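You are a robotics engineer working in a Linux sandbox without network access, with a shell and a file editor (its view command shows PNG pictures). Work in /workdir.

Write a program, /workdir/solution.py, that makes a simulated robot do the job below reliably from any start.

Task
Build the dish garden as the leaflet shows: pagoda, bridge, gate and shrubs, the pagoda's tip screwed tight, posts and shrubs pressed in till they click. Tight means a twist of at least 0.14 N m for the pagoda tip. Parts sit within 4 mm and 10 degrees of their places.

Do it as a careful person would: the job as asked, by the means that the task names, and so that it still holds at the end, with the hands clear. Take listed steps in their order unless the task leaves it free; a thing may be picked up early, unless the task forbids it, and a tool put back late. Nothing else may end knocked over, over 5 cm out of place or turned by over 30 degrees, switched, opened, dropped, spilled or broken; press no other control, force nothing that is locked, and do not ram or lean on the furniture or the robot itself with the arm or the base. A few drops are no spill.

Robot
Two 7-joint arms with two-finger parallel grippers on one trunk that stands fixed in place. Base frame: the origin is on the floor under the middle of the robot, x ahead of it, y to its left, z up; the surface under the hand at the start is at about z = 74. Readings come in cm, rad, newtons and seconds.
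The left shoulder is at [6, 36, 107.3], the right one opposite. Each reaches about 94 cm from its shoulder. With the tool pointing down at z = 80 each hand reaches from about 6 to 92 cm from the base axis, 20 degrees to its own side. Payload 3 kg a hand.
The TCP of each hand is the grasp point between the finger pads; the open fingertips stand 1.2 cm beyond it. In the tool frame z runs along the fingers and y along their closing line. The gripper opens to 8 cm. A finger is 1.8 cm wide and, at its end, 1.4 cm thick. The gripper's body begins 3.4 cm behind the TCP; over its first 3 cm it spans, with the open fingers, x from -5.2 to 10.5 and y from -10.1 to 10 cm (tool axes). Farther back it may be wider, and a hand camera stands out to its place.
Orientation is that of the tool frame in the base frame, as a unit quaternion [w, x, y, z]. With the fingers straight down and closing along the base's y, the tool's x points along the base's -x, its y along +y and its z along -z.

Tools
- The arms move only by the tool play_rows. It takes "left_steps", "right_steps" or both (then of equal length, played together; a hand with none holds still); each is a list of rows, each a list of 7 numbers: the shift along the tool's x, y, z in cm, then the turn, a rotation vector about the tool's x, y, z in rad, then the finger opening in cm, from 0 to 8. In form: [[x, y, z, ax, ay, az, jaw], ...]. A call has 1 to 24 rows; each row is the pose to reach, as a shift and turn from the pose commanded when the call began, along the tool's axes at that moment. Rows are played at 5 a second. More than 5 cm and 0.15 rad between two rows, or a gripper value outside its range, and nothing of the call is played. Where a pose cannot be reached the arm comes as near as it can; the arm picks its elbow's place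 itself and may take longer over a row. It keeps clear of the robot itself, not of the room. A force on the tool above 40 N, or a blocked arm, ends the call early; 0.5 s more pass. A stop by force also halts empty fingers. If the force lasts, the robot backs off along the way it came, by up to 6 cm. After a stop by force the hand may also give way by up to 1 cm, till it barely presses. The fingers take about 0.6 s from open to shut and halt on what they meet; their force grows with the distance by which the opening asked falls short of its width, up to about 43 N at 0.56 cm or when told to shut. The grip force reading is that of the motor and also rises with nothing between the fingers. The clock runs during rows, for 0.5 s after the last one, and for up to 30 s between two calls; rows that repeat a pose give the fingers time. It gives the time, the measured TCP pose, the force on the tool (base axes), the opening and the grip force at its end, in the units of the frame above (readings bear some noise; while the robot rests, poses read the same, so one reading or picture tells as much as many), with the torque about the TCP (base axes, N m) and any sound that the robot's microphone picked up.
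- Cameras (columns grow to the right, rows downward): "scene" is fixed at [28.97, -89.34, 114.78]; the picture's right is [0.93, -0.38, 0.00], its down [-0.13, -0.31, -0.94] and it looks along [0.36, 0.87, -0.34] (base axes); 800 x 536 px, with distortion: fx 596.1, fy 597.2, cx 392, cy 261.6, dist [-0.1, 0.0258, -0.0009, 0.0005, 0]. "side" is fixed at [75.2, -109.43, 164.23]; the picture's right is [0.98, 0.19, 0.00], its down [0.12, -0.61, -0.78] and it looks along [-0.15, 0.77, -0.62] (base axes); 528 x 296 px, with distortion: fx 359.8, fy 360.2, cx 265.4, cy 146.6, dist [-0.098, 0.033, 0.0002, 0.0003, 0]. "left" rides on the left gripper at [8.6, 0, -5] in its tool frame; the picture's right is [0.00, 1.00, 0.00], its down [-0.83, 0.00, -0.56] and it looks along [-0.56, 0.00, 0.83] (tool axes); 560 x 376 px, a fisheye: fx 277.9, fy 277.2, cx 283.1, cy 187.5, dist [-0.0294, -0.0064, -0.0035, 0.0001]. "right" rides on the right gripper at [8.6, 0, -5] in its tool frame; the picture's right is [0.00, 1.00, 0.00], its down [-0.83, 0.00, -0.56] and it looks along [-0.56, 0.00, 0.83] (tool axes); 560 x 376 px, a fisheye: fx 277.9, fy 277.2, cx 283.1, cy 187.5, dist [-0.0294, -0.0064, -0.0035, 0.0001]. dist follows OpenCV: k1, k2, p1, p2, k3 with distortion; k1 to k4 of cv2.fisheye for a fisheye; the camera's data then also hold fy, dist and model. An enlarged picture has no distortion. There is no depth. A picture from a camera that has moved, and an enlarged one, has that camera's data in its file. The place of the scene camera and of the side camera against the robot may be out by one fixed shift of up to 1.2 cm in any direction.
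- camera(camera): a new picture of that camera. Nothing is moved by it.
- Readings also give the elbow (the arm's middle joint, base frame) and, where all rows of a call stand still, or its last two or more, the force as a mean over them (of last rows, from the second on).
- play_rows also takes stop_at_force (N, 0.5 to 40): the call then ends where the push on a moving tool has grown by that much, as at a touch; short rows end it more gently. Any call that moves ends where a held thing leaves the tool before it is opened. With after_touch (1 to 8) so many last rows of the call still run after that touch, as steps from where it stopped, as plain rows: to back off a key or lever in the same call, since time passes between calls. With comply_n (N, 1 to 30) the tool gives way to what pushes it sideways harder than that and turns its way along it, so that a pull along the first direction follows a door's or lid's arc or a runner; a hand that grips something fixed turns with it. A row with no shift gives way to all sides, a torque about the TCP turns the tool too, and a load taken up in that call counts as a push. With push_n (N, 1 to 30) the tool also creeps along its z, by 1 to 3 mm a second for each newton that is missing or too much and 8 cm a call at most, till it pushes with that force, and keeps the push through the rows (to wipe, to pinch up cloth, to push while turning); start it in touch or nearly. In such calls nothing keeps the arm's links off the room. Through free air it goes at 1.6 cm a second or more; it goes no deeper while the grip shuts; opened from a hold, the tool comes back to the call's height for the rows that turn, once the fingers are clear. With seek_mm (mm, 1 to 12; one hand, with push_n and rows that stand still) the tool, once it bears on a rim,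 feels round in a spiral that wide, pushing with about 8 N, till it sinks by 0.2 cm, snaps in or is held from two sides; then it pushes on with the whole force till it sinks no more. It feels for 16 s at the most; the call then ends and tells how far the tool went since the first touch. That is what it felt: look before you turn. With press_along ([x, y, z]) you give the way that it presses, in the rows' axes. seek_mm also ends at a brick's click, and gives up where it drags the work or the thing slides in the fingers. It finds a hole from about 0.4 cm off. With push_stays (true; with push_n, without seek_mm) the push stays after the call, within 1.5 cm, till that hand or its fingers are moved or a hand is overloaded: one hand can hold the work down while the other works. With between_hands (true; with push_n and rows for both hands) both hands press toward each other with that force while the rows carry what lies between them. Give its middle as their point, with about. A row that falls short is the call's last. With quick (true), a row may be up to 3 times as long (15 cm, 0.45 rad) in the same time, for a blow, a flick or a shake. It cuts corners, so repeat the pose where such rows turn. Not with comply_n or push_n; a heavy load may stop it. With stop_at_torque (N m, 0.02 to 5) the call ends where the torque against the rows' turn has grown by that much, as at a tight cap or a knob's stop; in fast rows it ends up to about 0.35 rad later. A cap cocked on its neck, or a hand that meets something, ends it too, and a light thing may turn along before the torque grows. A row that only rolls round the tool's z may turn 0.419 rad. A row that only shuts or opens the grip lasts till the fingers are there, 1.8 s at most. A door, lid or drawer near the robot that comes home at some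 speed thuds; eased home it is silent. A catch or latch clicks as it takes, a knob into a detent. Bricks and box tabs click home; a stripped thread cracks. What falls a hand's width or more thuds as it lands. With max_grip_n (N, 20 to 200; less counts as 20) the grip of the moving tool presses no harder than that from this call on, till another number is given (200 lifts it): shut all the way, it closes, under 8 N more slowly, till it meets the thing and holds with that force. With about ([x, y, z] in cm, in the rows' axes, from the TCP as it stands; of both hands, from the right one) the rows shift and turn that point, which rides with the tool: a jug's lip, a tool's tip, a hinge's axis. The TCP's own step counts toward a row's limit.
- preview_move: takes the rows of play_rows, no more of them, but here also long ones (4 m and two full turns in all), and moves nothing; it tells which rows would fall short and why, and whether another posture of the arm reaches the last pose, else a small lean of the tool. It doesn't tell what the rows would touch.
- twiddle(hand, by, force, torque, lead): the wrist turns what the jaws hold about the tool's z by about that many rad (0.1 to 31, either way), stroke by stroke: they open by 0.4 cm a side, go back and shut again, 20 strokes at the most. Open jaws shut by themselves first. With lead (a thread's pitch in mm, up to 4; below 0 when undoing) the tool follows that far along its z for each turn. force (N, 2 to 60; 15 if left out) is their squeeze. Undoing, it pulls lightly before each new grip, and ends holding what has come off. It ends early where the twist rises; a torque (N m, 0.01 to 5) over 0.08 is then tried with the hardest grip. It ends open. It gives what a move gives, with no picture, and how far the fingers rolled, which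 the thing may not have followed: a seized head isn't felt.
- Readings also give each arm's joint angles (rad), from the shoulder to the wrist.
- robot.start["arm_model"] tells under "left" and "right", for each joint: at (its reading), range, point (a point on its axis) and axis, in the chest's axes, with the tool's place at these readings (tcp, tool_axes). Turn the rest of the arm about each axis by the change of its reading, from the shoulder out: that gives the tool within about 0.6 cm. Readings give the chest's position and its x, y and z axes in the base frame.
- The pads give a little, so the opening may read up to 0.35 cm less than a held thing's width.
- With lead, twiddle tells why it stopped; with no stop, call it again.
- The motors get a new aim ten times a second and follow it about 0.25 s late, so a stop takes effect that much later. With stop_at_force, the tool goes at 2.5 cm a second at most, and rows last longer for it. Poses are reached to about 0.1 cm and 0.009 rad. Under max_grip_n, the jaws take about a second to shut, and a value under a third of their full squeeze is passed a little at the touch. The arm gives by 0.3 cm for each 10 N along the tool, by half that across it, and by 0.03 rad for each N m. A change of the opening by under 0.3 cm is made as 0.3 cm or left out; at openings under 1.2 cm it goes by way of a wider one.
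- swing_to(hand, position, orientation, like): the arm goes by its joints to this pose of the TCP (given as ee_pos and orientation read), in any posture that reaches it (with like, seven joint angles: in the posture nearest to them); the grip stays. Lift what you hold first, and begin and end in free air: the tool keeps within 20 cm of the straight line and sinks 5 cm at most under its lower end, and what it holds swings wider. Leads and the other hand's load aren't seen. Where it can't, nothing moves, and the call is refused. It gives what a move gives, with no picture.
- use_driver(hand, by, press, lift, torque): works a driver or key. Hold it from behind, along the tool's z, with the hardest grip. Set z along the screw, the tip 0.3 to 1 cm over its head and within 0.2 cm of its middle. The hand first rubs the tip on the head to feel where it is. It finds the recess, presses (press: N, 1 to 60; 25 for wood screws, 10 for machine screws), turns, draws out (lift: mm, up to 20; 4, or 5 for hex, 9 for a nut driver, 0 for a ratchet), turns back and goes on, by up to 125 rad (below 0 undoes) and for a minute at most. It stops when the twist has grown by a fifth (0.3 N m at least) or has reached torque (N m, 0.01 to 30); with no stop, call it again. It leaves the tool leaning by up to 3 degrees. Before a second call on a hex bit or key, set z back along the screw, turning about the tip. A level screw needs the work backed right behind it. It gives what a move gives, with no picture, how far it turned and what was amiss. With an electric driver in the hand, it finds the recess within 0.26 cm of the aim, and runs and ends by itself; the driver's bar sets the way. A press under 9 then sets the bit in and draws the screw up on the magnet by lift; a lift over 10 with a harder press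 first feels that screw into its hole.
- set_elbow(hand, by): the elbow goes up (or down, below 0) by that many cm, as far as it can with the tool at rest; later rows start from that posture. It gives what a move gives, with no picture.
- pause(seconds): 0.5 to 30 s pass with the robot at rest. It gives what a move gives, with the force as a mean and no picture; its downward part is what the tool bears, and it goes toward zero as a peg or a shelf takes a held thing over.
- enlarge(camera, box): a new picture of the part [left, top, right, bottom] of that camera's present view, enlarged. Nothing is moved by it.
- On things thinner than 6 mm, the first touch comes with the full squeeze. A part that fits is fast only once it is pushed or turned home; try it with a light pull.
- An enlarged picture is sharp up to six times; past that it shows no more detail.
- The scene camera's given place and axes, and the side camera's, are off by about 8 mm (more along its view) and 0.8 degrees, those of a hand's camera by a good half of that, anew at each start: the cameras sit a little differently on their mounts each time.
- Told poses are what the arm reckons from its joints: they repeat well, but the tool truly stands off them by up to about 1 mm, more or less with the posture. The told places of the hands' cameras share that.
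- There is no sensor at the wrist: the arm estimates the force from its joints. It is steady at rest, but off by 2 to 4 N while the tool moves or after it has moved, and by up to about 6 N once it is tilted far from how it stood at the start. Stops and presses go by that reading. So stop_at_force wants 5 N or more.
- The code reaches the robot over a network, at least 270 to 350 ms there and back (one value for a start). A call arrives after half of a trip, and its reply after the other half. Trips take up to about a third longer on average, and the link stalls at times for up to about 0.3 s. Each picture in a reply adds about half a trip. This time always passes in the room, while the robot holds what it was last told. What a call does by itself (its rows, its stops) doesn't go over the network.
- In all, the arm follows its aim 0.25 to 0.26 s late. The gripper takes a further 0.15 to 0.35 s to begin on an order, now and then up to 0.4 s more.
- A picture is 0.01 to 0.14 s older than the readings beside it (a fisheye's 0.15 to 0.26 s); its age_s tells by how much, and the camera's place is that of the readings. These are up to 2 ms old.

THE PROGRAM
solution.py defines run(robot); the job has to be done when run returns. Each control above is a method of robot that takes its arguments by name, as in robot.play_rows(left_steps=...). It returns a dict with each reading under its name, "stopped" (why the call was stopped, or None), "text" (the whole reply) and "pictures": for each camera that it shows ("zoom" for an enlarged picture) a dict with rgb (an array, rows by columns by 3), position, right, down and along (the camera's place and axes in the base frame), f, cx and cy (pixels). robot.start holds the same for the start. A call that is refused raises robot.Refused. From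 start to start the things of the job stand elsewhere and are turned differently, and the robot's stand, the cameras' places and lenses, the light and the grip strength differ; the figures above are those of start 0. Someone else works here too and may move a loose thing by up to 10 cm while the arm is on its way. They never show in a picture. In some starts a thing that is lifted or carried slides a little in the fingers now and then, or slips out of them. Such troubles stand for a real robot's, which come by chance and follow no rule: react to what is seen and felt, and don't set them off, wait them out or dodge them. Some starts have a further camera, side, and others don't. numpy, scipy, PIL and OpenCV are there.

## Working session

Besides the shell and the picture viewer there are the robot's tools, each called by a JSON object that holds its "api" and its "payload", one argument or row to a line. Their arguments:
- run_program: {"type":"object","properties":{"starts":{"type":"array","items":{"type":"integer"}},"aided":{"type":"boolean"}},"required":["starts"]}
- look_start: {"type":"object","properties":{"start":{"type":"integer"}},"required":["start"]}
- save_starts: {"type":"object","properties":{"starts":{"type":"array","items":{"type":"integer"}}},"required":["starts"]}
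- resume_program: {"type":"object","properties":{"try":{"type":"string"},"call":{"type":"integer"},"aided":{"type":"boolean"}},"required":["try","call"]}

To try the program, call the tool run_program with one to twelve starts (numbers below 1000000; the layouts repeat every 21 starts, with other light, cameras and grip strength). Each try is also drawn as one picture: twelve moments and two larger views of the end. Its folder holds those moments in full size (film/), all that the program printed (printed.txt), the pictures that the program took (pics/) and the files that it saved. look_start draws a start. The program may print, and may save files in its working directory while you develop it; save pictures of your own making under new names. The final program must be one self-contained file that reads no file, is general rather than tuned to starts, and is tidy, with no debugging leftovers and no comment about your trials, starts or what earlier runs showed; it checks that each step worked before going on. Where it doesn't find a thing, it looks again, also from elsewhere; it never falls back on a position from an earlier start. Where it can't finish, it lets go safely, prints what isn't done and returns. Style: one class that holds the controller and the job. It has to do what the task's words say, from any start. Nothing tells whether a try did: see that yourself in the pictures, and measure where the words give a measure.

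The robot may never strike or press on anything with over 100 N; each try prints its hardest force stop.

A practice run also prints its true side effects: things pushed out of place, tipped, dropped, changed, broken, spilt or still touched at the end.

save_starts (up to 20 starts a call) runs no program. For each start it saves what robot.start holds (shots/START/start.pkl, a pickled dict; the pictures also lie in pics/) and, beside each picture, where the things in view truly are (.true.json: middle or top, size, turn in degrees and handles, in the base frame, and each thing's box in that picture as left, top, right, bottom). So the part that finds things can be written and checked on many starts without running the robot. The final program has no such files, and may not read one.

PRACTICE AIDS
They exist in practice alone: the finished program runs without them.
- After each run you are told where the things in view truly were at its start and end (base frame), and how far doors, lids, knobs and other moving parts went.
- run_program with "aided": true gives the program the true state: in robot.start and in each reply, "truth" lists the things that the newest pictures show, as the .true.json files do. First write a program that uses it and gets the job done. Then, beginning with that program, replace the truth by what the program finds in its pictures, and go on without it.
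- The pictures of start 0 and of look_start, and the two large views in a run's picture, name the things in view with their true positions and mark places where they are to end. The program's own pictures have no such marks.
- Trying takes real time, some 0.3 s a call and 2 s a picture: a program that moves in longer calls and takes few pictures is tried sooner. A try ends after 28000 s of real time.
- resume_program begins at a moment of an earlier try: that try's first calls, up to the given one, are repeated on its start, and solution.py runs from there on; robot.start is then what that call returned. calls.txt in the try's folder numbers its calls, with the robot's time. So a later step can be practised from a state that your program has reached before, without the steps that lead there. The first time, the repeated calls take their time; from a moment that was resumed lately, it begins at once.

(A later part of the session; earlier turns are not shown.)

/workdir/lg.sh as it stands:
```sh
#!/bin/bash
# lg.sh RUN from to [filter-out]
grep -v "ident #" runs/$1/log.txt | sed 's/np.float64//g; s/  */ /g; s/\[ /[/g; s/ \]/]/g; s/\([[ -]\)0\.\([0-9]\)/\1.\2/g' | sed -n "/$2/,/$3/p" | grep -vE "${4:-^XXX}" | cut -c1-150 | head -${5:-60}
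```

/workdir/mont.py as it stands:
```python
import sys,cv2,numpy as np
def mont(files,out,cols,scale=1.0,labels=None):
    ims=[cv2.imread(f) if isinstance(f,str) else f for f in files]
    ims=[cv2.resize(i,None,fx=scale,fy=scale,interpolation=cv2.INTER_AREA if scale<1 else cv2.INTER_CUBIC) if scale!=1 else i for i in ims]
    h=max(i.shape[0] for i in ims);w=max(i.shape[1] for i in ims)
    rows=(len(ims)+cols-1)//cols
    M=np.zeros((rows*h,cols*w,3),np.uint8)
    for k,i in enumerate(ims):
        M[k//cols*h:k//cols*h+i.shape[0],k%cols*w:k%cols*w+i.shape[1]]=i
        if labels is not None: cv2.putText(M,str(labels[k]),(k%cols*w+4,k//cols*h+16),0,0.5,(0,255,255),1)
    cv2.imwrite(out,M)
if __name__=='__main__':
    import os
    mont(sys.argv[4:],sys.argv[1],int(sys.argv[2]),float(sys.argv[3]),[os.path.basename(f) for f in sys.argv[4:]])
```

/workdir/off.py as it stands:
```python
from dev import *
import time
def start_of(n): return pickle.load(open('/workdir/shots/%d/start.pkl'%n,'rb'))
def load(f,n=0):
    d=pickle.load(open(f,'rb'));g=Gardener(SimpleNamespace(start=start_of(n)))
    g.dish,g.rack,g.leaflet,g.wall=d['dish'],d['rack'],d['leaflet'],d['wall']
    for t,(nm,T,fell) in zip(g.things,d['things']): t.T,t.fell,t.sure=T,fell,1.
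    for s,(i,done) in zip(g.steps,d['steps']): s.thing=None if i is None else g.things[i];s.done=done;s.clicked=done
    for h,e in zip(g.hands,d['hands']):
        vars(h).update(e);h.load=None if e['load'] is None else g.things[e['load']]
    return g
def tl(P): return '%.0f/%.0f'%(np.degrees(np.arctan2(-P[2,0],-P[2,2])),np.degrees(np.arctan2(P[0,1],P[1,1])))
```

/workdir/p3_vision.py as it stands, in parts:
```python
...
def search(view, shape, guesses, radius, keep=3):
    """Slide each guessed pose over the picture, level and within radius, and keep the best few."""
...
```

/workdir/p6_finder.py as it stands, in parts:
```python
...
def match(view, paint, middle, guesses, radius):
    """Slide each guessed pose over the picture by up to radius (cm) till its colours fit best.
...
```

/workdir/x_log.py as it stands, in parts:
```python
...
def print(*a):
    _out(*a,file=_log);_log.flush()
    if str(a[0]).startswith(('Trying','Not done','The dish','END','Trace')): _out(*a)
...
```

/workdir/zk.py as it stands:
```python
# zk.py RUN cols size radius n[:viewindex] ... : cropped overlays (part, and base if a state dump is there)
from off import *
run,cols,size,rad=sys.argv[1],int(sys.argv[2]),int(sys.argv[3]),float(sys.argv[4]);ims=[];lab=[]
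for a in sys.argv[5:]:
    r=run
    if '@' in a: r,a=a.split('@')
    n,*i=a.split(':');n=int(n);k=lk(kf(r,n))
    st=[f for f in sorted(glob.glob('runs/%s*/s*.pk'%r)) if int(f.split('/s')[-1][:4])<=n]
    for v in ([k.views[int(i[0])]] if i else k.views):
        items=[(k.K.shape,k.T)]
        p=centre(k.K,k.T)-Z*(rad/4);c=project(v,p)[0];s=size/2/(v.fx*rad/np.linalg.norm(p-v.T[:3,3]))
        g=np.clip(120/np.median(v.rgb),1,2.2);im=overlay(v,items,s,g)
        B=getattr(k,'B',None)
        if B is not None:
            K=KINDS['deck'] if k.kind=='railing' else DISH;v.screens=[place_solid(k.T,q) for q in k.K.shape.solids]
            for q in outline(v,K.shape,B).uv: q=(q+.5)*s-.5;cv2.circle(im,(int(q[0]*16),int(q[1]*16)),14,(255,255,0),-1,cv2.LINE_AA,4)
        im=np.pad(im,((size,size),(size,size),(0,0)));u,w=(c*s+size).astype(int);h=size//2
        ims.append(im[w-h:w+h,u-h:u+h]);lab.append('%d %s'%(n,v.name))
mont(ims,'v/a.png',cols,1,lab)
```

View /workdir/v/a.png

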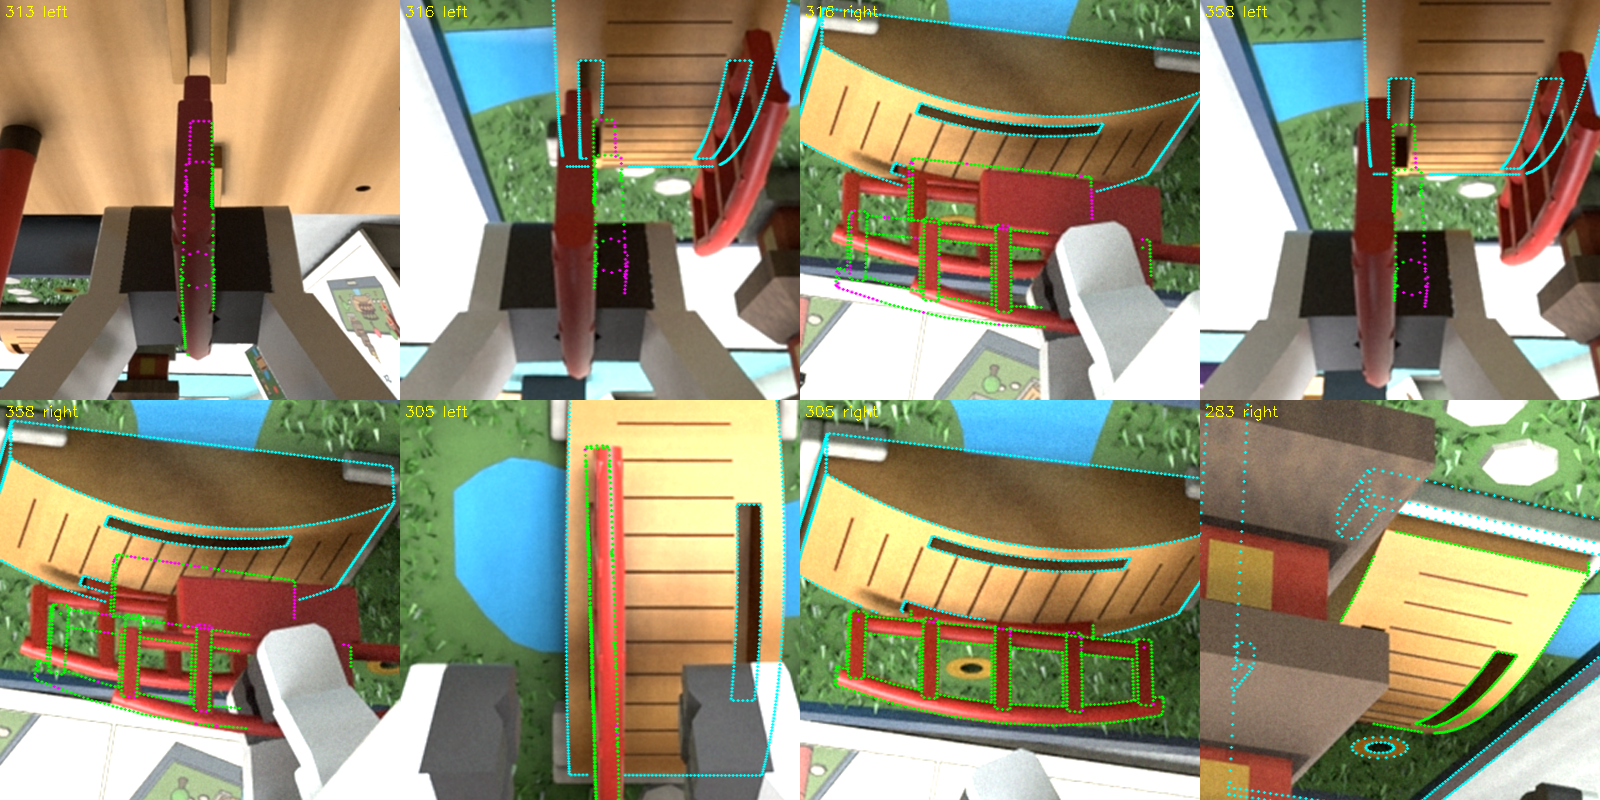

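```bash
cd /workdir && python3 zk.py 038_start46 2 600 6.5 308 286; cat p6_finder.py | sed -n 1,140p
```

```text
# ---------------------------------------------------------------------------------- finding

def rays(view, uv):
    """The directions in which pixels look."""
    flat_uv = (np.asarray(uv, float) - (view.cx, view.cy)) / (view.fx, view.fy)
    seen = np.linalg.norm(flat_uv, axis=-1, keepdims=True) + 1e-9
    slope = seen
    if view.lens == "fisheye":
        for _ in range(6):
            slope = np.minimum(seen / np.polyval([*view.dist[::-1], 1], slope ** 2), 1.3)
        slope = np.tan(slope)
    return unit(np.concatenate([flat_uv * slope / seen, np.ones_like(seen)], -1)) @ view.T[:3, :3].T


def on_level(view, uv, z):
    """Where the rays of pixels meet the level z."""
    direction, eye = rays(view, uv), view.T[:3, 3]
    return eye + direction * (z - eye[2]) / np.minimum(direction[..., 2:], -0.05)


def colour_masks(image, white):
    logs = np.log((image + 4) / (white + 4))
    red, blue, light = logs[..., 0] - logs[..., 1], logs[..., 2] - logs[..., 1], logs.mean(2)
    neutral = np.maximum(np.abs(red), np.abs(blue)) < 0.1
    shade = light - ndimage.maximum_filter(np.where(neutral, light, -1).clip(-0.35, 0.1), image.shape[0] // 4)
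    crimson = (red > 0.8) & (blue > 0.01)
    return {"red": (red > 0.47) & ~crimson, "crimson": crimson,
            "leaf": (red < -0.25) & (blue < -0.72), "pond": (red < -0.45) & (blue > 0.15),
            "lawn": (red < -0.17) & (blue < -0.25), "brass": (np.abs(red - 0.19) < 0.3) & (blue < -0.56),
            "wood": (np.abs(red - 0.3) < 0.17) & (np.abs(blue + 0.41) < 0.16),
            "dark": (np.abs(red - 0.14) < 0.21) & (np.abs(blue + 0.09) < 0.17)
            & (shade < np.where(np.minimum(red, -blue) > 0.07, -0.25, -0.42))}


def colour_map(view, shrink=1, level=TABLE + 0.5):
    """The view at a coarser pitch: a mask for each colour, and where nothing known hides the level."""
    image = cv2.resize(view.smooth, None, fx=1 / shrink, fy=1 / shrink, interpolation=cv2.INTER_AREA)
    pixels = (np.stack(np.meshgrid(*map(np.arange, image.shape[1::-1])), -1) + 0.5) * shrink - 0.5
    ground = on_level(view, pixels, level)
    covered = hidden(view.T[:3, 3], ground[::2, ::2].reshape(-1, 3), view.screens, -0.15)
    free = ~covered.reshape(ground[::2, ::2].shape[:2]).repeat(2, 0).repeat(2, 1)[:len(image), :image.shape[1]]
    return SimpleNamespace(masks=colour_masks(image, view.white), free=free, shrink=shrink, pixels=pixels, ground=ground)


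def blobs(view, colour, smallest, largest, within):
    """The middle pixels of the patches of a colour whose area on the table (cm²) is in the given range."""
    chart = view.chart
    mask = chart.masks[colour] & chart.free & within
    area = np.abs(np.cross(*np.gradient(chart.ground, axis=(0, 1)))[..., 2])
    labels, count = ndimage.label(ndimage.binary_closing(mask) | mask)
    sizes = ndimage.sum(area, labels, np.arange(count) + 1)
    return [np.average(chart.pixels[labels == k + 1], 0, area[labels == k + 1])
            for k in np.argsort(-sizes) if smallest < sizes[k] < largest]


def match(view, paint, middle, guesses, radius):
    """Slide each guessed pose over the picture by up to radius (cm) till its colours fit best.

    Returns (score, pose) for each, best first. A score of 1 says that every patch is filled with its
    colour and that the colour ends at the patch's border.
    """
    size = max(np.ptp(np.concatenate([points for _, points in paint]), axis=0))
    scale = view.fx / np.linalg.norm(carry(guesses[0], middle) - view.T[:3, 3])
    chart = colour_map(view, max(1.0, scale * max(size / 60, 0.1)), carry(guesses[0], middle)[2])
    scale /= chart.shrink
    band, slide = 2 * int(max(0.35, size / 20) * scale) + 1, int(radius * scale)
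    margin = int((size + 2) * scale) + slide
    colours = {colour for colour, _ in paint if colour in chart.masks}
    maps = {c: np.pad(np.where(chart.free, chart.masks[c], 0.3).astype(np.float32), margin, constant_values=0.3)
            for c in colours}
    results = []
    for T in guesses:
        pieces = sorted(((c, carry(T, points)) for c, points in paint),
                        key=lambda piece: -np.linalg.norm(piece[1].mean(0) - view.T[:3, 3]) if len(paint) > 2 else 0)
        outlines = [(project(view, points) + 0.5) / chart.shrink - 0.5 + margin for _, points in pieces]
        low = np.floor(np.concatenate(outlines).min(0)).astype(int) - band
        high = np.ceil(np.concatenate(outlines).max(0)).astype(int) + band
        if (low < slide).any() or (high + slide > np.array(chart.free.shape[::-1]) + 2 * margin).any():
            continue
        canvas = np.zeros((high - low)[::-1], np.uint8)
        for (colour, _), points in zip(pieces, outlines):
            cv2.fillConvexPoly(canvas, cv2.convexHull(np.round((points - low) * 16).astype(np.int32)),
                               1 + sorted(colours).index(colour) if colour in colours else 99, shift=4)
        scores, total = np.zeros((2 * slide + 1,) * 2, np.float32), 1e-6
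        for index, colour in enumerate(sorted(colours)):
            inside = canvas == index + 1
            around = cv2.dilate(inside.astype(np.uint8), np.ones((band, band), np.uint8)).astype(bool) & ~inside
            if inside.any():
                stencil = (inside / inside.sum() - around / around.sum()).astype(np.float32)
                window = maps[colour][low[1] - slide:high[1] + slide, low[0] - slide:high[0] + slide]
                scores += np.sqrt(inside.sum()) * cv2.matchTemplate(window, stencil, cv2.TM_CCORR)
                total += np.sqrt(inside.sum())
        _, score, _, best = cv2.minMaxLoc(scores)
        point = carry(T, middle)
        found = on_level(view, project(view, point)[0] + (np.array(best) - slide) * chart.shrink, point[2])
        results.append((score / total, moved(T, found - point)))
    return sorted(results, key=lambda result: -result[0])


def likeness(view, kind, T):
    """How well the colours in the view agree with a part at T, from 0 to 1."""
    return max([0.0] + [score for score, _ in match(view, kind.paint, kind.shape.middle, [T], 0)])


def filled(view, kind, T):
    """The share of a part's visible body at T that has the part's colour."""
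    points, masks = carry(T, kind.core), colour_masks(view.smooth, view.white)
    mask = masks["red"] | masks["crimson"] if kind.colour in ("red", "crimson") else masks[kind.colour]
    points = points[in_sight(view, points)]
    return sample(mask.astype(np.float32), project(view, points)).mean() if len(points) > 10 else 0.0


def poses_at(view, uv, kind, rest, floor):
    """The poses in which a part could lie on the floor in the given way, its middle seen at the pixel uv."""
    R = resting(kind, rest)
    span = 360 // kind.turns if abs(rest[2, 2]) > 0.95 else 360
    x, y, _ = on_level(view, uv, floor + centre(kind, R)[2])
    return [flat(x, y, floor, yaw) @ R for yaw in np.arange(0, span, 15 if kind.radius < 3.5 else 9)]


def refine(view, kind, T, trust=0.0):
    """Measure a resting part that lies near T: (merit, pose). With trust, its colours count for less."""
    middle = centre(kind, T)
    turned = [pose(middle) @ turn(Z, a) @ pose(-middle) @ T for a in range(-18, 19, 6)]
    best = (0.0, T)
    for attempt in range(2):
        for guess in search(view, kind.shape, turned, 1.3, 2) if attempt else [T]:
            found, share = fit([view], kind.shape, guess, (0.5, 0.5, 0.02, 0.3, 0.3, 8), 0.3)
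            edges = np.clip(0.2 + 2.4 * evidence([view], kind.shape, found), 0, 1)
            colours = min(1.0, trust + 1.25 * likeness(view, kind, found))
            best = max(best, (share * edges * colours, found), key=lambda b: b[0])
        if best[0] > 0.85:
            break
    return best


def identify(view, uv, kind, floors, fallen, trust=0.0):
    """The best reading of the view as a part of this kind near the pixel uv: (merit, pose).

    floors(point, doubt) gives the levels on which something within doubt of a point may lie.
```

View /workdir/v/a.png

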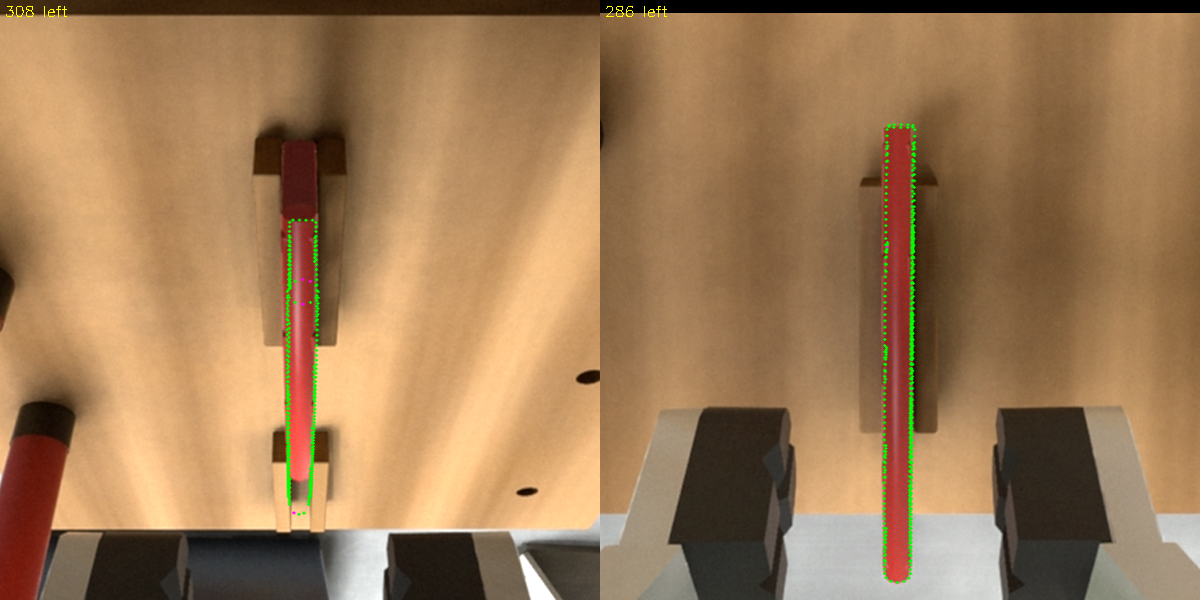

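```bash
cd /workdir && sed -n 60,238p p3_vision.py; sed -n 140,160p p6_finder.py
```

```text
    along = unit(project(view, points + 0.01 * shape.along[index] @ T[:3, :3].T) - uv)
    return SimpleNamespace(index=index, points=points, uv=uv, normal=along[:, ::-1] * [1, -1], rim=rim[index])


def find_edges(view, shape, T, reach):
    """For each expected edge point, how far off the nearest strong edge lies (reach is in cm)."""
    seen = outline(view, shape, T)
    seen.slope = np.stack([((project(view, seen.points + 0.01 * e) - seen.uv) * seen.normal).sum(1) * 100
                           for e in np.eye(3)], 1)
    seen.miss = seen.weight = seen.found = seen.sharp = np.zeros(len(seen.index))
    if len(seen.index) == 0:
        return seen
    scale = np.linalg.norm(seen.slope, axis=1)
    slack = shape.slack[seen.index] * scale
    window = np.maximum(np.maximum(reach * scale, slack * 1.5), 1.5)
    half = min(2.0 * window.max(), 70)
    offsets = np.linspace(-half, half, 2 * int(half) + 1 if half > 12 else 49)
    line = seen.uv[:, None] + offsets[:, None] * seen.normal[:, None]
    tangent = (seen.normal[:, ::-1] * [1, -1])[:, None]
    profile = sum(sample(view.smooth, line + k * tangent) for k in (-1.5, 0, 1.5)) / 3
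    step = offsets[1] - offsets[0]
    level = ndimage.uniform_filter1d(profile.mean(2), 2 * int(8 / step) + 1, axis=1)
    change = np.linalg.norm(np.gradient(profile, step, axis=1), axis=2)
    strength = change / np.sqrt(level + 10) * EDGE_GAIN
    left, mid, right = change[:, :-2], change[:, 1:-1], change[:, 2:]
    merit = np.sqrt(strength[:, 1:-1]) * np.exp(-0.5 * (offsets[1:-1] / window[:, None]) ** 2)
    best = np.where((mid >= left) & (mid >= right), merit, 0).argmax(1)
    rows = np.arange(len(best))
    l, m, r = left[rows, best], mid[rows, best], right[rows, best]
    seen.miss = offsets[best + 1] + step * np.clip(0.5 * (l - r) / np.minimum(l - 2 * m + r, -1e-6), -1, 1)
    strength = strength[rows, best + 1]
    close = np.abs(seen.miss) < np.maximum(1.3, 0.05 * scale) + slack
    seen.found, seen.sharp = close * strength.clip(0, 1), close * strength ** 2 / (strength ** 2 + 4)
    sure = strength ** 2 / (strength ** 2 + 1) * min(1, 40 / len(best))
    seen.weight = sure / (1 + (seen.miss / (0.5 * window)) ** 2) ** 2 / (1 + (0.03 * scale) ** 2 + slack ** 2)
    return seen


def narrowing(reach):
    return [r for r in (1.2, 0.8, 0.8, 0.5, 0.5, 0.3, 0.3, 0.2, 0.2, 0.12, 0.12, 0.07, 0.07, 0.04, 0.04) if r <= reach]


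def fit(views, shape, T, spread, reach=0.3, axes=np.eye(3)):
    """Move a model onto the edges in the views.

    spread tells how far it may shift (cm) and turn (degrees) along the three given axes. A small
    thing's size in a picture tells little, so each view may put it a bit nearer or farther.
    Returns the pose and the share of its edges that were found.
    """
    prior = 1 / (np.array(spread, float) * np.repeat([1, np.pi / 180], 3) + 1e-6) ** 2
    total, share = np.zeros(6), 0.0
    for window in narrowing(reach):
        middle = carry(T, shape.middle)
        H, b, found, expected = np.diag(prior), -prior * total, 0.0, 0
        for view in views:
            seen = find_edges(view, shape, T, window)
            if len(seen.index):
                J = np.c_[seen.slope @ axes, np.cross(seen.points - middle, seen.slope) @ axes]
                growth = seen.slope @ (middle - view.T[:3, 3]) * 0.05 / shape.radius
                shared = seen.weight * growth / np.sqrt(1 + seen.weight @ growth ** 2)
                H = H + J.T @ (J * seen.weight[:, None]) - np.outer(shared @ J, shared @ J)
                b = b + J.T @ (seen.weight * seen.miss) - (shared @ J) * (shared @ seen.miss)
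                worth = np.where(shape.slack[seen.index] > 0, 0.25, 1)
                found, expected = found + worth @ seen.found, expected + worth.sum()
        step = np.linalg.solve(H, b)
        total += step
        T = pose(middle + axes @ step[:3], axes @ step[3:]) @ pose(-middle) @ T
        share = found / max(expected, 25)
    return T, share


def sharpness(views, shape, T):
    """How strongly the views show a model's crisp edges at T, from 0 to 1."""
    seen = [find_edges(view, shape, T, 0.04) for view in views]
    sharp = np.concatenate([s.sharp[shape.slack[s.index] == 0] for s in seen])
    return sharp.sum() / max(len(sharp), 25)


def evidence(views, shape, T):
    """How much more strongly the edges show at T than just beside it."""
    beside = 0.3 * np.array([(1, 1, 1), (1, -1, -1), (-1, 1, -1), (-1, -1, 1)])
    return sharpness(views, shape, T) - np.mean([sharpness(views, shape, moved(T, by)) for by in beside])


def best_fit(views, shape, guesses, *limits):
    """The sharpest of the fits from several guesses; the first guess is the likeliest."""
    fits = [fit(views, shape, T, *limits)[0] for T in guesses]
    return fits[np.argmax([sharpness(views, shape, T) + 0.015 * (T is fits[0]) for T in fits])]


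def round_about(T, axes, by):
    """The pose T, and the same moved either way along the x and y of the pose axes."""
    return [T] + [moved(T, way * axes[:3, k]) for k in (0, 1) for way in (by, -by)]


def insight(view, shape, T):
    """What a view could tell of a model's shift and turn in its own axes, as a matrix of weights."""
    seen = outline(view, shape, T)
    toward = seen.points - view.T[:3, 3]
    normal = unit(np.cross(shape.along[seen.index] @ T[:3, :3].T, toward))
    worth = np.where(seen.rim, 85, 40) * (shape.slack[seen.index] == 0) / np.linalg.norm(toward, axis=1)
    J = np.c_[normal @ T[:3, :3], np.cross(seen.points - T[:3, 3], normal) @ T[:3, :3]] * worth[:, None]
    return J.T @ J


def edge_maps(view, blur):
    """Edge strength for eight directions, widened so that a coarse search finds it."""
    image = cv2.GaussianBlur(view.smooth, (0, 0), max(0.4 * blur, 0.5))
    gx, gy = (cv2.Sobel(image, cv2.CV_32F, *d) / 8 for d in ((1, 0), (0, 1)))
    norm = EDGE_GAIN * max(0.5 * blur, 1) / np.sqrt(cv2.blur(image.mean(2), (9, 9)) + 10)
    maps = np.array([np.linalg.norm(gx * np.cos(a) + gy * np.sin(a), axis=2) * norm
                     for a in np.arange(8, dtype=np.float32) * np.float32(np.pi / 8)])
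    maps = np.maximum(maps - 0.8 * np.roll(maps, 4, 0), 0)
    return np.array([cv2.GaussianBlur(m / (m + 1.5), (0, 0), max(0.5 * blur, 0.5)) for m in maps])


def search(view, shape, guesses, radius, keep=3):
    """Slide each guessed pose over the picture, level and within radius, and keep the best few."""
    middle = carry(guesses[0], shape.middle)
    scale = view.fx / np.linalg.norm(middle - view.T[:3, 3])
    pitch = max(radius / 8, 1.5 / scale)
    maps = edge_maps(view, pitch * scale)
    grid = np.array([(x, y, 0) for x, y in itertools.product(np.arange(-radius, radius + 1e-6, pitch), repeat=2)])
    slides = project(view, middle + grid) - project(view, middle)
    results = []
    for T in guesses:
        seen = outline(view, shape, T)
        if len(seen.index) < 12:
            continue
        pick = slice(None, None, 1 + len(seen.index) // 160)
        bins = np.round(np.arctan2(seen.normal[pick, 1], seen.normal[pick, 0]) * 8 / np.pi).astype(int) % 8
        uv = np.round(seen.uv[pick] + slides[:, None]).astype(int)
        weights = np.where(seen.rim[pick], 1.0, 0.6)
        values = maps[bins, uv[..., 1].clip(0, maps.shape[1] - 1), uv[..., 0].clip(0, maps.shape[2] - 1)]
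        scores = values @ weights / weights.sum()
        results.append((scores.max(), moved(T, grid[scores.argmax()])))
    return [T for _, T in sorted(results, key=lambda r: -r[0])[:keep]]


def calibrate(views, sightings, shape, T):
    """Fit a model's pose, and each hand camera's place on its mount, to views from several sides.

    sightings are the poses at which the single views show the model. The rows of the state are
    small poses: the model, the two cameras, and each view's own error.
    """
    spread = np.array([(2, 2, 0.03, 0.1, 0.1, 5)] + [(0.5, 0.5, 0.9, 0.5, 0.5, 0.5)] * 2 + [[0.04] * 6] * len(views))
    spread *= np.repeat([1, np.pi / 180], 3)
    state = np.zeros_like(spread)
    for k, (view, seen) in enumerate(zip(views, sightings)):
        error = inv(view.told) @ T @ inv(seen) @ view.T
        state[3 + k] = np.r_[error[:3, 3], rotvec_of(error)]
    for window in narrowing(0.2):
        H, b = np.diag(spread.ravel() ** -2), -(state / spread ** 2).ravel()
        fitted = T @ pose(*state[0].reshape(2, 3))
        for k, view in enumerate(views):
            camera = 1 + HANDS.index(view.name)
            view.T = view.told @ pose(*(state[camera] + state[3 + k]).reshape(2, 3))
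            seen = find_edges(view, shape, fitted, window)
            J = np.zeros((len(seen.index), *state.shape))
            for rows, F, sign in (([0], fitted, 1), ([camera, 3 + k], view.T, -1)):
                levers = np.cross(seen.points - F[:3, 3], seen.slope)
                J[:, rows] = sign * np.c_[seen.slope @ F[:3, :3], levers @ F[:3, :3]][:, None]
            J = J.reshape(len(J), state.size)
            H, b = H + J.T @ (J * seen.weight[:, None]), b + J.T @ (seen.weight * seen.miss)
        state += np.linalg.solve(H, b).reshape(state.shape)
    fitted, *eyes = (pose(*row.reshape(2, 3)) for row in state[:3])
    return T @ fitted, eyes


def make_view(picture, correction=np.eye(4), white=None, name=None):
    T = frame(picture["position"], [picture[k] for k in ("right", "down", "along")])
    rgb = np.asarray(picture["rgb"])
    return SimpleNamespace(T=T @ correction, told=T, rgb=rgb, screens=[], white=white, name=name,
                           smooth=cv2.GaussianBlur(rgb.astype(np.float32), (0, 0), 0.9),
                           fx=picture["f"], fy=picture.get("fy", picture["f"]),
                           cx=picture["cx"] - 0.3, cy=picture["cy"] - 0.3,
                           lens=picture.get("model", "pinhole"), dist=picture.get("dist"))


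    floors(point, doubt) gives the levels on which something within doubt of a point may lie.
    A shrub's crown alone makes a doubtful find.
    """
    best = (0.0, None)
    rests = kind.rests if fallen else kind.rests[:1 + kind.round]
    for floor, rest in itertools.product(floors(on_level(view, uv, TABLE + 2), 2.5), rests):
        ranked = match(view, kind.paint, kind.shape.middle, poses_at(view, uv, kind, rest, floor), 1 + kind.radius / 3)
        tried = []
        if ranked and kind.leafy and floor in floors(centre(kind, ranked[0][1]), 0.0):
            best = max(best, (0.48 * filled(view, kind, ranked[0][1]), ranked[0][1]), key=lambda b: b[0])
        for score, T in ranked:
            if score < max(0.35, ranked[0][0] - 0.12, best[0] - 0.25) or len(tried) == 2:
                break
            if all(twist(nearest_alike(kind, T, other), other) > 25 for other in tried):
                tried.append(T)
                merit, T = refine(view, kind, T, trust)
                if floor in floors(centre(kind, T), 0.0):
                    best = max(best, (merit - 0.04 * (rest is not rests[0]), T), key=lambda b: b[0])
    return best
```

```bash
cd /workdir && cat runs/03[5-8]*/log.txt | grep "confirm #" | python3 -c "
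import sys,re,numpy as np
from collections import defaultdict
D=defaultdict(list)
for l in sys.stdin:
    m=re.match(r'\s+confirm #\d+ (.*) ([\d.]+) d \[(.*)\] ([\d.]+)',l)
    d=np.array(m[3].split(),float);D[m[1]].append((float(m[2]),np.linalg.norm(d)))
for k,v in D.items():
    v=np.array(v);ok=v[v[:,0]>.5]
    print(k,len(v),'low',(v[:,0]<=.5).sum(),'merit<.8',((v[:,0]>.5)&(v[:,0]<.8)).sum(),'d pct',np.percentile(ok[:,1],[50,90,97,100]).round(2),'n>.7',(ok[:,1]>.7).sum())
"; grep "confirm #.*railing" runs/03[5-8]*/log.txt | python3 -c "
import sys,re,numpy as np
for l in sys.stdin:
    m=re.search(r'([\d.]+) d \[(.*)\] ([\d.]+)',l)
    if np.linalg.norm(np.array(m[2].split(),float))>.5: print(l.strip())
"; cat dev.py
```

```text
railing 127 low 0 merit<.8 0 d pct [0.1  0.22 0.28 1.58] n>.7 2
post 98 low 0 merit<.8 0 d pct [0.09 0.19 0.26 0.32] n>.7 0
plinth 45 low 1 merit<.8 0 d pct [0.07 0.18 0.21 0.26] n>.7 0
large roof 48 low 6 merit<.8 2 d pct [0.07 0.27 0.3  0.58] n>.7 0
large storey 36 low 0 merit<.8 0 d pct [0.11 0.22 0.29 0.42] n>.7 0
medium roof 46 low 3 merit<.8 5 d pct [0.11 0.39 1.3  1.38] n>.7 3
small storey 33 low 1 merit<.8 0 d pct [0.09 0.19 0.2  0.22] n>.7 0
small roof 33 low 0 merit<.8 1 d pct [0.11 0.24 0.33 0.41] n>.7 0
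tip 51 low 4 merit<.8 4 d pct [0.11 0.43 0.59 1.4 ] n>.7 1
deck 36 low 7 merit<.8 0 d pct [0.14 0.19 0.2  0.21] n>.7 0
red shrub 64 low 3 merit<.8 2 d pct [0.16 0.37 0.69 0.83] n>.7 2
green shrub 126 low 13 merit<.8 8 d pct [0.16 0.42 1.11 1.58] n>.7 5
lintel 17 low 1 merit<.8 0 d pct [0.11 0.23 0.29 0.32] n>.7 0
runs/036_start10/log.txt:    confirm #471 railing 0.89 d [-1.23  0.73  0.  ] 0.7
runs/037_start20/log.txt:    confirm #499 railing 0.93 d [ 0.27  0.43 -0.  ] 0.2
runs/038_start46/log.txt:    confirm #308 railing 0.99 d [ 0.51 -1.5   0.  ] 0.4
import pickle,glob,sys,os
for _f in sorted(glob.glob('/workdir/p[0-9]_*.py')): exec(compile(open(_f).read(),_f,'exec'))
from mont import mont
np.set_printoptions(suppress=True,linewidth=160,precision=3)
def lv(f,corr=np.eye(4)):
    z=pickle.load(open(f,'rb')); v=make_view(z,corr); v.z=z
    if 'pose' in z:
        v.tool=np.eye(4); v.tool[:3,3]=z['pose'][0]; v.tool[:3,:3]=z['pose'][1]
    return v
def overlay(view,items,s=1.0,gain=1.0):
    im=np.clip(view.rgb[:,:,::-1]*float(gain),0,255).astype(np.uint8)
    im=cv2.resize(im,None,fx=s,fy=s,interpolation=cv2.INTER_CUBIC)
    for m,T in items:
        e=find_edges(view,m,T,0.04)
        for i,p in enumerate(e.uv):
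            q=(p+0.5)*s-0.5
            cv2.circle(im,(int(q[0]*16),int(q[1]*16)),14,(0,255,0) if e.found[i]>0.5 else (255,0,255),-1,cv2.LINE_AA,4)
    return im
def ortho(view,T,xr,yr,s):
    xs=np.arange(xr[0],xr[1],1/s);ys=np.arange(yr[1],yr[0],-1/s);A,B=np.meshgrid(xs,ys)
    uv=project(view,carry(T,np.c_[A.ravel(),B.ravel(),0*A.ravel()])).reshape(*A.shape,2).astype(np.float32)
    return cv2.remap(np.ascontiguousarray(view.rgb[:,:,::-1]),uv,None,cv2.INTER_CUBIC)
def grid(im,xr,yr,s,st=1,gain=1):
    im=np.clip(im*float(gain),0,255).astype(np.uint8)
    for x in np.arange(np.ceil(xr[0]/st)*st,xr[1],st):
        u=int(round((x-xr[0])*s)); cv2.putText(im,'%g'%x,(u-6,im.shape[0]-4),0,0.4,(0,255,255),1)
        for y in np.arange(np.ceil(yr[0]/st)*st,yr[1],st):
            v=int(round((yr[1]-y)*s)); cv2.drawMarker(im,(u,v),(255,255,0),0,5,1)
            cv2.putText(im,'%g'%y,(0,v+4),0,0.4,(0,255,255),1)
    return im
def shapefit(groups,build,par,free,step=0.15,reach=0.2,spread=(2,2,.3,1,1,20),vs=(0.04,0.05),eye=None,quiet=False):
    """groups: list of [views,T]; joint fit of shape params, poses, per view offsets, optional hand-eye (view.hand index)"""
    par=dict(par); nf=len(free); views=[v for g in groups for v in g[0]]; ne=0 if eye is None else 6*len(eye)
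    n=nf+6*len(groups)+6*len(views)+ne
    rad=np.repeat([1,np.pi/180],3)
    prior=np.r_[np.full(nf,1/0.3**2),np.tile(1/(np.array(spread)*rad+1e-6)**2,len(groups)),np.tile(1/(np.repeat(vs,3)*rad)**2,len(views)),np.tile(1/(np.repeat([.4,.4],3)*rad)**2,ne//6)]
    tot=np.zeros(n)
    def pts(par,ref):
        out=[]
        for (e,_),(e0,_) in zip(build(**par),build(**ref)):
            for (a,b,*_),(a0,b0,*_) in zip(e,e0):
                c=max(1,int(np.linalg.norm(b0-a0)/step)); out+=[a+(b-a)*(i+.5)/c for i in range(c)]
        return np.array(out)
    for w in narrowing(reach)+[0.04]*2:
        m=model(build(**par),step); D=[(pts({**par,k:par[k]+1e-3},par)-m.points)/1e-3 for k in free]
        H=np.diag(prior);b=-prior*tot;tot[:nf]=0;b[:nf]=0;vi=0;fo=ex=0;mm=[]
        for gi,g in enumerate(groups):
            for v in g[0]:
                T=g[1];s=find_edges(v,m,T,w);J=np.zeros((len(s.index),n))
                if len(s.index):
                    for k in range(nf): J[:,k]=(s.slope*(D[k][s.index]@T[:3,:3].T)).sum(1)
                    o=nf+6*gi;J[:,o:o+6]=np.c_[s.slope,np.cross(s.points-T[:3,3],s.slope)]
                    Jc=-np.c_[s.slope@v.T[:3,:3],np.cross(s.points-v.T[:3,3],s.slope)@v.T[:3,:3]]
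                    o=nf+6*len(groups)+6*vi;J[:,o:o+6]=Jc
                    if ne: o=n-ne+6*v.hand;J[:,o:o+6]=Jc
                    H+=J.T@(J*s.weight[:,None]);b+=J.T@(s.weight*s.miss);fo+=s.found.sum();ex+=len(s.index);mm+=list(abs(s.miss))
                vi+=1
        d=np.linalg.solve(H,b);tot+=d
        for k in range(nf): par[free[k]]+=d[k]
        for gi,g in enumerate(groups):
            e=d[nf+6*gi:nf+6*gi+6];g[1]=pose(g[1][:3,3]+e[:3],e[3:])@pose(-g[1][:3,3])@g[1]
        for vi,v in enumerate(views):
            e=d[nf+6*len(groups)+6*vi:][:6]+(d[n-ne+6*v.hand:][:6] if ne else 0);v.T=v.T@pose(e[:3],e[3:])
    if not quiet:
        print({k:round(float(par[k]),3) for k in free},'share %.2f med %.2f'%(fo/ex,np.median(mm)))
        for g in groups: print('  pose',g[1][:3,3],np.degrees(rotvec_of(g[1])))
        print('  view rms',np.sqrt((tot[nf+6*len(groups):n-ne].reshape(-1,6)**2).mean(0))/rad)
        if ne: print('  eye',tot[n-ne:].reshape(-1,6)/rad)
    return par,m,(tot[n-ne:].reshape(-1,6) if ne else None)
def lk(f):
    k=pickle.load(open(f,'rb'));V=[]
    for d in k['views']:
        v=SimpleNamespace(**d);v.rgb=cv2.imdecode(d['png'],1);v.smooth=cv2.GaussianBlur(v.rgb.astype(np.float32),(0,0),0.9);V.append(v)
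    k['views']=V;k['K']=DISH if k['kind']=='dish' else KINDS.get(k['kind']);return SimpleNamespace(**k)
def kf(run,n): return sorted(glob.glob('/workdir/runs/%s*/k%04d_*.pk'%(run,n)))[0]
```

```bash
cd /workdir && ./lg.sh 038_start53 "== .*deck" "END" "TRUTH|reg |withdraw" 62; sed -n '/^def make_grip/,$p' p5_kinds.py
```

```text
== #256 t654 deck plan .52 right w5.0 -15/-51 seat -15/82 .3s
 confirm #259 deck 1.00 d [-.09 -.17 0.] .6
 held #264 True r .49 w 5.01 d(tool) [.06 .01 -.05] [.03 -.05 -.07]
 plan .33 right w5.0 -15/-50 seat -15/82 .0s
 held #268 True r .69 l .55 w 5.01 d(tool) [-.03 -.02 -.01] [-.06 .08 .06]
 lower left -.07 [-.01 .01] calls 2 F [.6 -2.2 -.1]
 check #278 True ev .57 fill .90 .91 [.01 -.02 -.03] .4
== #278 t702 railing plan 5.31 left w0.5 15/91 seat 15/82 .8s
== #278 t702 railing plan 4.43 left w0.5 15/91 seat 15/82 1.5s
 confirm #282 railing 1.00 d [-.07 .09 0.] .2
 held #287 True l .60 w .51 d(tool) [-.1 -.07 -.11] [0. -1.35 -.05]
 plan .79 left w0.5 15/90 seat 14/82 .0s
 held #290 True l .59 r .24 w .51 d(tool) [-.05 .07 .11] [-.02 1.25 .01]
 lower left .01 [.05 -.04] calls 2 F [1. -.2 1.5]
 check #300 True ev .33 fill 1.00 1.00 [-.1 -.11 .05] 1.7
== #300 t755 railing plan 19.38 left w0.5 -0/91 rest 0/60 [62. 21. 77.2] 6.8s
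 confirm #302 railing .97 d [-.15 -.03 0.] .7
 held #307 True l .69 w .51 d(tool) [.03 -.04 -.29] [.01 -.39 .02]
 plan 15.20 left w0.5 -0/90 rest 0/60 [62. 21. 76.97] .3s
 confirm #313 railing .98 d [.02 -.13 0.] .2
== #313 t793 railing plan 13.66 left w0.5 37/60 hand over 45/65 [51.12 1.56 99.78] 33.3s
 confirm #316 railing .96 d [-.1 .18 0.] .2
 held #321 True l .50 w .51 d(tool) [-.15 -.05 -.03] [-.04 -2.85 -.02]
 plan 10.97 left w0.5 37/59 hand over 43/65 [51.15 1.5 99.72] .8s
 held #326 True l .46 r .39 w .51 d(tool) [-.1 .04 .07] [-.08 -.66 .48]
 held #332 True r .43 w .51 d(tool) [.02 -.06 -.04] [.14 .75 .13]
 plan 11.71 right w0.5 -42/66 hand over -45/65 [52.88 -1.55 100.18] .7s
 held #336 True l .26 r .38 w .51 d(tool) [-.27 .05 .1] [.01 .4 -.24]
 held #342 True l .49 w .51 d(tool) [-.02 -.03 -.16] [-.01 .42 0.]
 plan 12.56 left w0.5 44/65 hand over 45/65 [51.15 1.5 99.75] 2.2s
 held #345 True l .50 r .36 w .51 d(tool) [-0. -.03 -.1] [.3 -1.37 .08]
 held #351 True r .41 w .51 d(tool) [.01 -.09 -.06] [.13 .53 .16]
 plan 13.85 right w0.5 -44/65 hand over -45/65 [52.87 -1.51 100.16] .7s
 held #354 True l .22 r .35 w .51 d(tool) [-.23 .06 .09] [-.08 .72 -.25]
 held #360 True l .48 w .51 d(tool) [.02 -.02 -.28] [.02 -1.14 .03]
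 plan 14.83 left w0.5 44/66 hand over 44/65 [51.17 1.44 99.76] .8s
 held #363 True l .47 r .36 w .51 d(tool) [-.03 -.03 -.02] [.22 -.52 -.02]
 held #369 True r .41 w .51 d(tool) [.02 -.06 -.05] [.13 .67 .15]
 plan 15.82 right w0.5 -44/66 hand over -45/65 [52.86 -1.54 100.16] .6s
 held #373 True l .21 r .37 w .51 d(tool) [-.19 0. .01] [-.07 -.11 .13]
 held #379 True l .50 w .51 d(tool) [.08 -.03 -.28] [-.04 -.3 0.]
 plan 16.59 left w0.5 44/65 hand over 45/65 [51.12 1.45 99.66] 1.1s
 held #382 True l .50 r .36 w .51 d(tool) [-0. -.04 -.02] [.26 -.25 .18]
 held #388 True r .42 w .51 d(tool) [.01 -.11 -.07] [.2 .67 .07]
 plan 17.84 right w0.5 -45/65 hand over -45/65 [52.87 -1.51 100.15] 1.2s
 held #391 True l .30 r .38 w .51 d(tool) [-.21 .05 .08] [-.09 .6 -.22]
 held #397 True l .48 w .51 d(tool) [.04 -.05 -.28] [-.01 -1.1 -0.]
 plan 18.86 left w0.5 44/66 hand over 44/65 [51.2 1.41 99.75] .8s
 held #400 True l .45 r .38 w .51 d(tool) [-.02 -.03 .03] [.11 .17 .1]
 held #406 True r .41 w .51 d(tool) [.01 -.08 -.04] [.12 .61 .12]
 plan 19.75 right w0.5 -45/66 hand over -45/65 [52.89 -1.51 100.19] .7s
 held #410 True l .35 r .38 w .51 d(tool) [-.19 .06 .07] [-.05 .76 -.26]
 held #416 True l .50 w .51 d(tool) [.02 -.05 -.26] [-.02 -1.64 .01]
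 plan 20.80 left w0.5 44/65 hand over 44/65 [51.15 1.43 99.69] 1.2s
 held #420 True l .48 r .37 w .51 d(tool) [-.07 -.02 .04] [.35 -.02 .28]
 held #426 True r .42 w .51 d(tool) [.01 -.07 -.06] [.18 .65 .14]
 plan 21.73 right w0.5 -44/65 hand over -45/65 [52.89 -1.52 100.2] .7s
 held #430 True l .25 r .37 w .51 d(tool) [-.28 .03 .1] [-.03 1.23 -.29]
 held #436 True l .50 w .51 d(tool) [-.01 -.01 -.28] [0. -1.58 .03]
 plan 22.83 left w0.5 43/65 hand over 44/65 [51.14 1.39 99.69] 1.2s
 held #440 True l .46 r .37 w .51 d(tool) [-.04 -.06 -.01] [.32 -.1 .19]
 held #446 True r .43 w .51 d(tool) [0. -.08 -.07] [.23 .68 .06]
def make_grip(pose, width, cost=0.0, firm=True, approach=None):
    """The tool's pose in a part's frame before and after the jaws shut. Only a firm grip serves to seat the part."""
    return SimpleNamespace(approach=pose if approach is None else approach, pose=pose, width=width, cost=cost, firm=firm)


def grips_across(kind, T, floor, closing, width, point, cost):
    """Grips that close along one line on a part at T, from both sides and with every tilt."""
    grips = []
    for side, tilt in itertools.product((-1, 1), TILTS):
        P = pose(point)
        across = unit(np.cross(side * closing, -Z))
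        P[:3, :3] = np.c_[across, side * closing, np.cross(across, side * closing)] @ turn(Y, -tilt)[:3, :3]
        P[2, 3] = max(P[2, 3], floor + 0.1 + fingertip_drop(P, width))
        grips.append(make_grip(inv(T) @ P, width, cost + 0.005 * abs(tilt)))
    poses = [grip.pose for grip in grips]
    fingers = clearance(poses, finger_boxes(width + 0.5), kind.boxes, 0.2)
    return [g for g, a, b in zip(grips, fingers, clearance(poses, body_boxes(), kind.boxes, 0.3)) if a > 0 and b > 0.1]


def firm_grips(kind, T, floor):
    """The ways in which the jaws can take a part at T by its holds."""
    upright = abs(T[2, 2]) > 0.95
    spins = [turn(Z, a) for a in range(0, 180, 360 // kind.turns)] if upright or not kind.round else [UPRIGHT]
    grips = []
    for (index, (axis, width, point)), spin in itertools.product(enumerate(kind.holds), spins):
        closing = (T @ spin)[:3, :3] @ axis
        if abs(closing[2]) < 0.45 and (axis[2] < 1 or spin is spins[0]):
            grips += grips_across(kind, T, floor, closing, width, carry(T @ spin, point), 0.15 * min(index, 2))
    for grip in grips:
        crown_hides_peg = kind.leafy and grip.pose[2, :3] @ (0.86, 0, -0.5) > 0.7
        grip.cost += 3 * crown_hides_peg
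    return grips


def leaning_grips(grips):
    """The grips with the tool leaning across a long part, which tips over to it: they reach a little farther."""
    return [make_grip(g.pose, g.width, g.cost + 3, approach=turn(X, a) @ g.pose) for g in grips for a in (7, -7)]


def chance_poses(kind, T, chance, count=100000):
    """Tool poses of every slant whose fingers, or just their tips, are round a part at T."""
    slants = np.c_[chance.uniform(-np.pi, np.pi, count), chance.triangular(-0.5, 0, 0.5, count),
                   chance.uniform(-0.8, 1.05, count)]
    poses = np.tile(np.eye(4), (count, 1, 1))
    poses[:, :3, :3] = Rotation.from_euler("ZXY", slants).as_matrix() @ DOWN[:3, :3]
    spots = kind.core.mean(0) + (chance.choice(kind.core, count) - kind.core.mean(0)) * chance.random((count, 1))
    poses[:, :3, 3] = carry(T, spots) - poses[:, :3, 2] * chance.random((count, 1))
    return poses


def rough_grips(kind, T, arm, poses):
    """Those of the tool poses that can pinch a part at T, as grips; they serve to move it to a better place."""
    poses[:, 2, 3] = np.maximum(poses[:, 2, 3], lowest(kind, T) + 0.1 + fingertip_drop(poses, 5.0))
    grips = []
    for P in inv(T) @ poses[within_reach(arm, poses)][:4000]:
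        x, y, z = points = carry(inv(P), kind.core).T
        padded, swept = y[(np.abs(x) < 0.75) & (np.abs(z) < 0.9)], y[(np.abs(x) < 1.3) & (z < 1.6)]
        if len(padded) > 20 and z.min() > -3.2 and np.abs(swept).max() < 3.3:
            wedge, width = np.ptp(swept) - np.ptp(padded), np.ceil(4 * np.abs(swept).max() + 0.8) / 2
            cost = 3 + width / 3 + 4 * wedge + 4 * abs(T[2] @ P[:, 1]) + np.linalg.norm(points.mean(1))
            if wedge < 0.45:
                grips.append(make_grip(P @ shift(y=(padded.min() + padded.max()) / 2), width, cost, False, P))
    return grips


def set_down_poses(kind, grip):
    """The tool poses that lay a held part down at the origin, and whether it will then lie as it should.

    It may lean a little and tip into place.
    """
    poses = []
    for R in alike(kind, resting(kind, kind.rests[0])):
        P = R @ grip.pose
        tilt = np.degrees(np.arctan2(-P[2, 0], -P[2, 2]))
        if abs(P[2, 1]) < (0.14 if grip.firm else 0.5) and -78 < tilt < 62 and all(angle(P[:3, 2], other[:3, 2]) > 8 for other in poses):
            poses.append(P @ turn(Y, np.clip(tilt - np.clip(tilt, -45, 32), -25, 25)))
    return [moved(P, -Z * min(lowest(kind, P @ inv(grip.pose)), P[2, 3] - fingertip_drop(P, grip.width) - 0.1))
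            for P in poses[:2] or [tool_at((0, 0, 0), 0, tilt) for tilt in (0, -30)]], bool(poses)


def meeting_poses(give, take, spots):
    """Poses of a part in mid-air in which its grips give and take come from the left and the right."""
    T = swing(give[:3, 2] - take[:3, 2], -Y) @ pose(-(give + take)[:3, 3] / 2)
    return [flat(*spot, yaw) @ turn(Y, roll) @ T for spot in spots for yaw in (0, 25, -25) for roll in range(0, 360, 24)]
```

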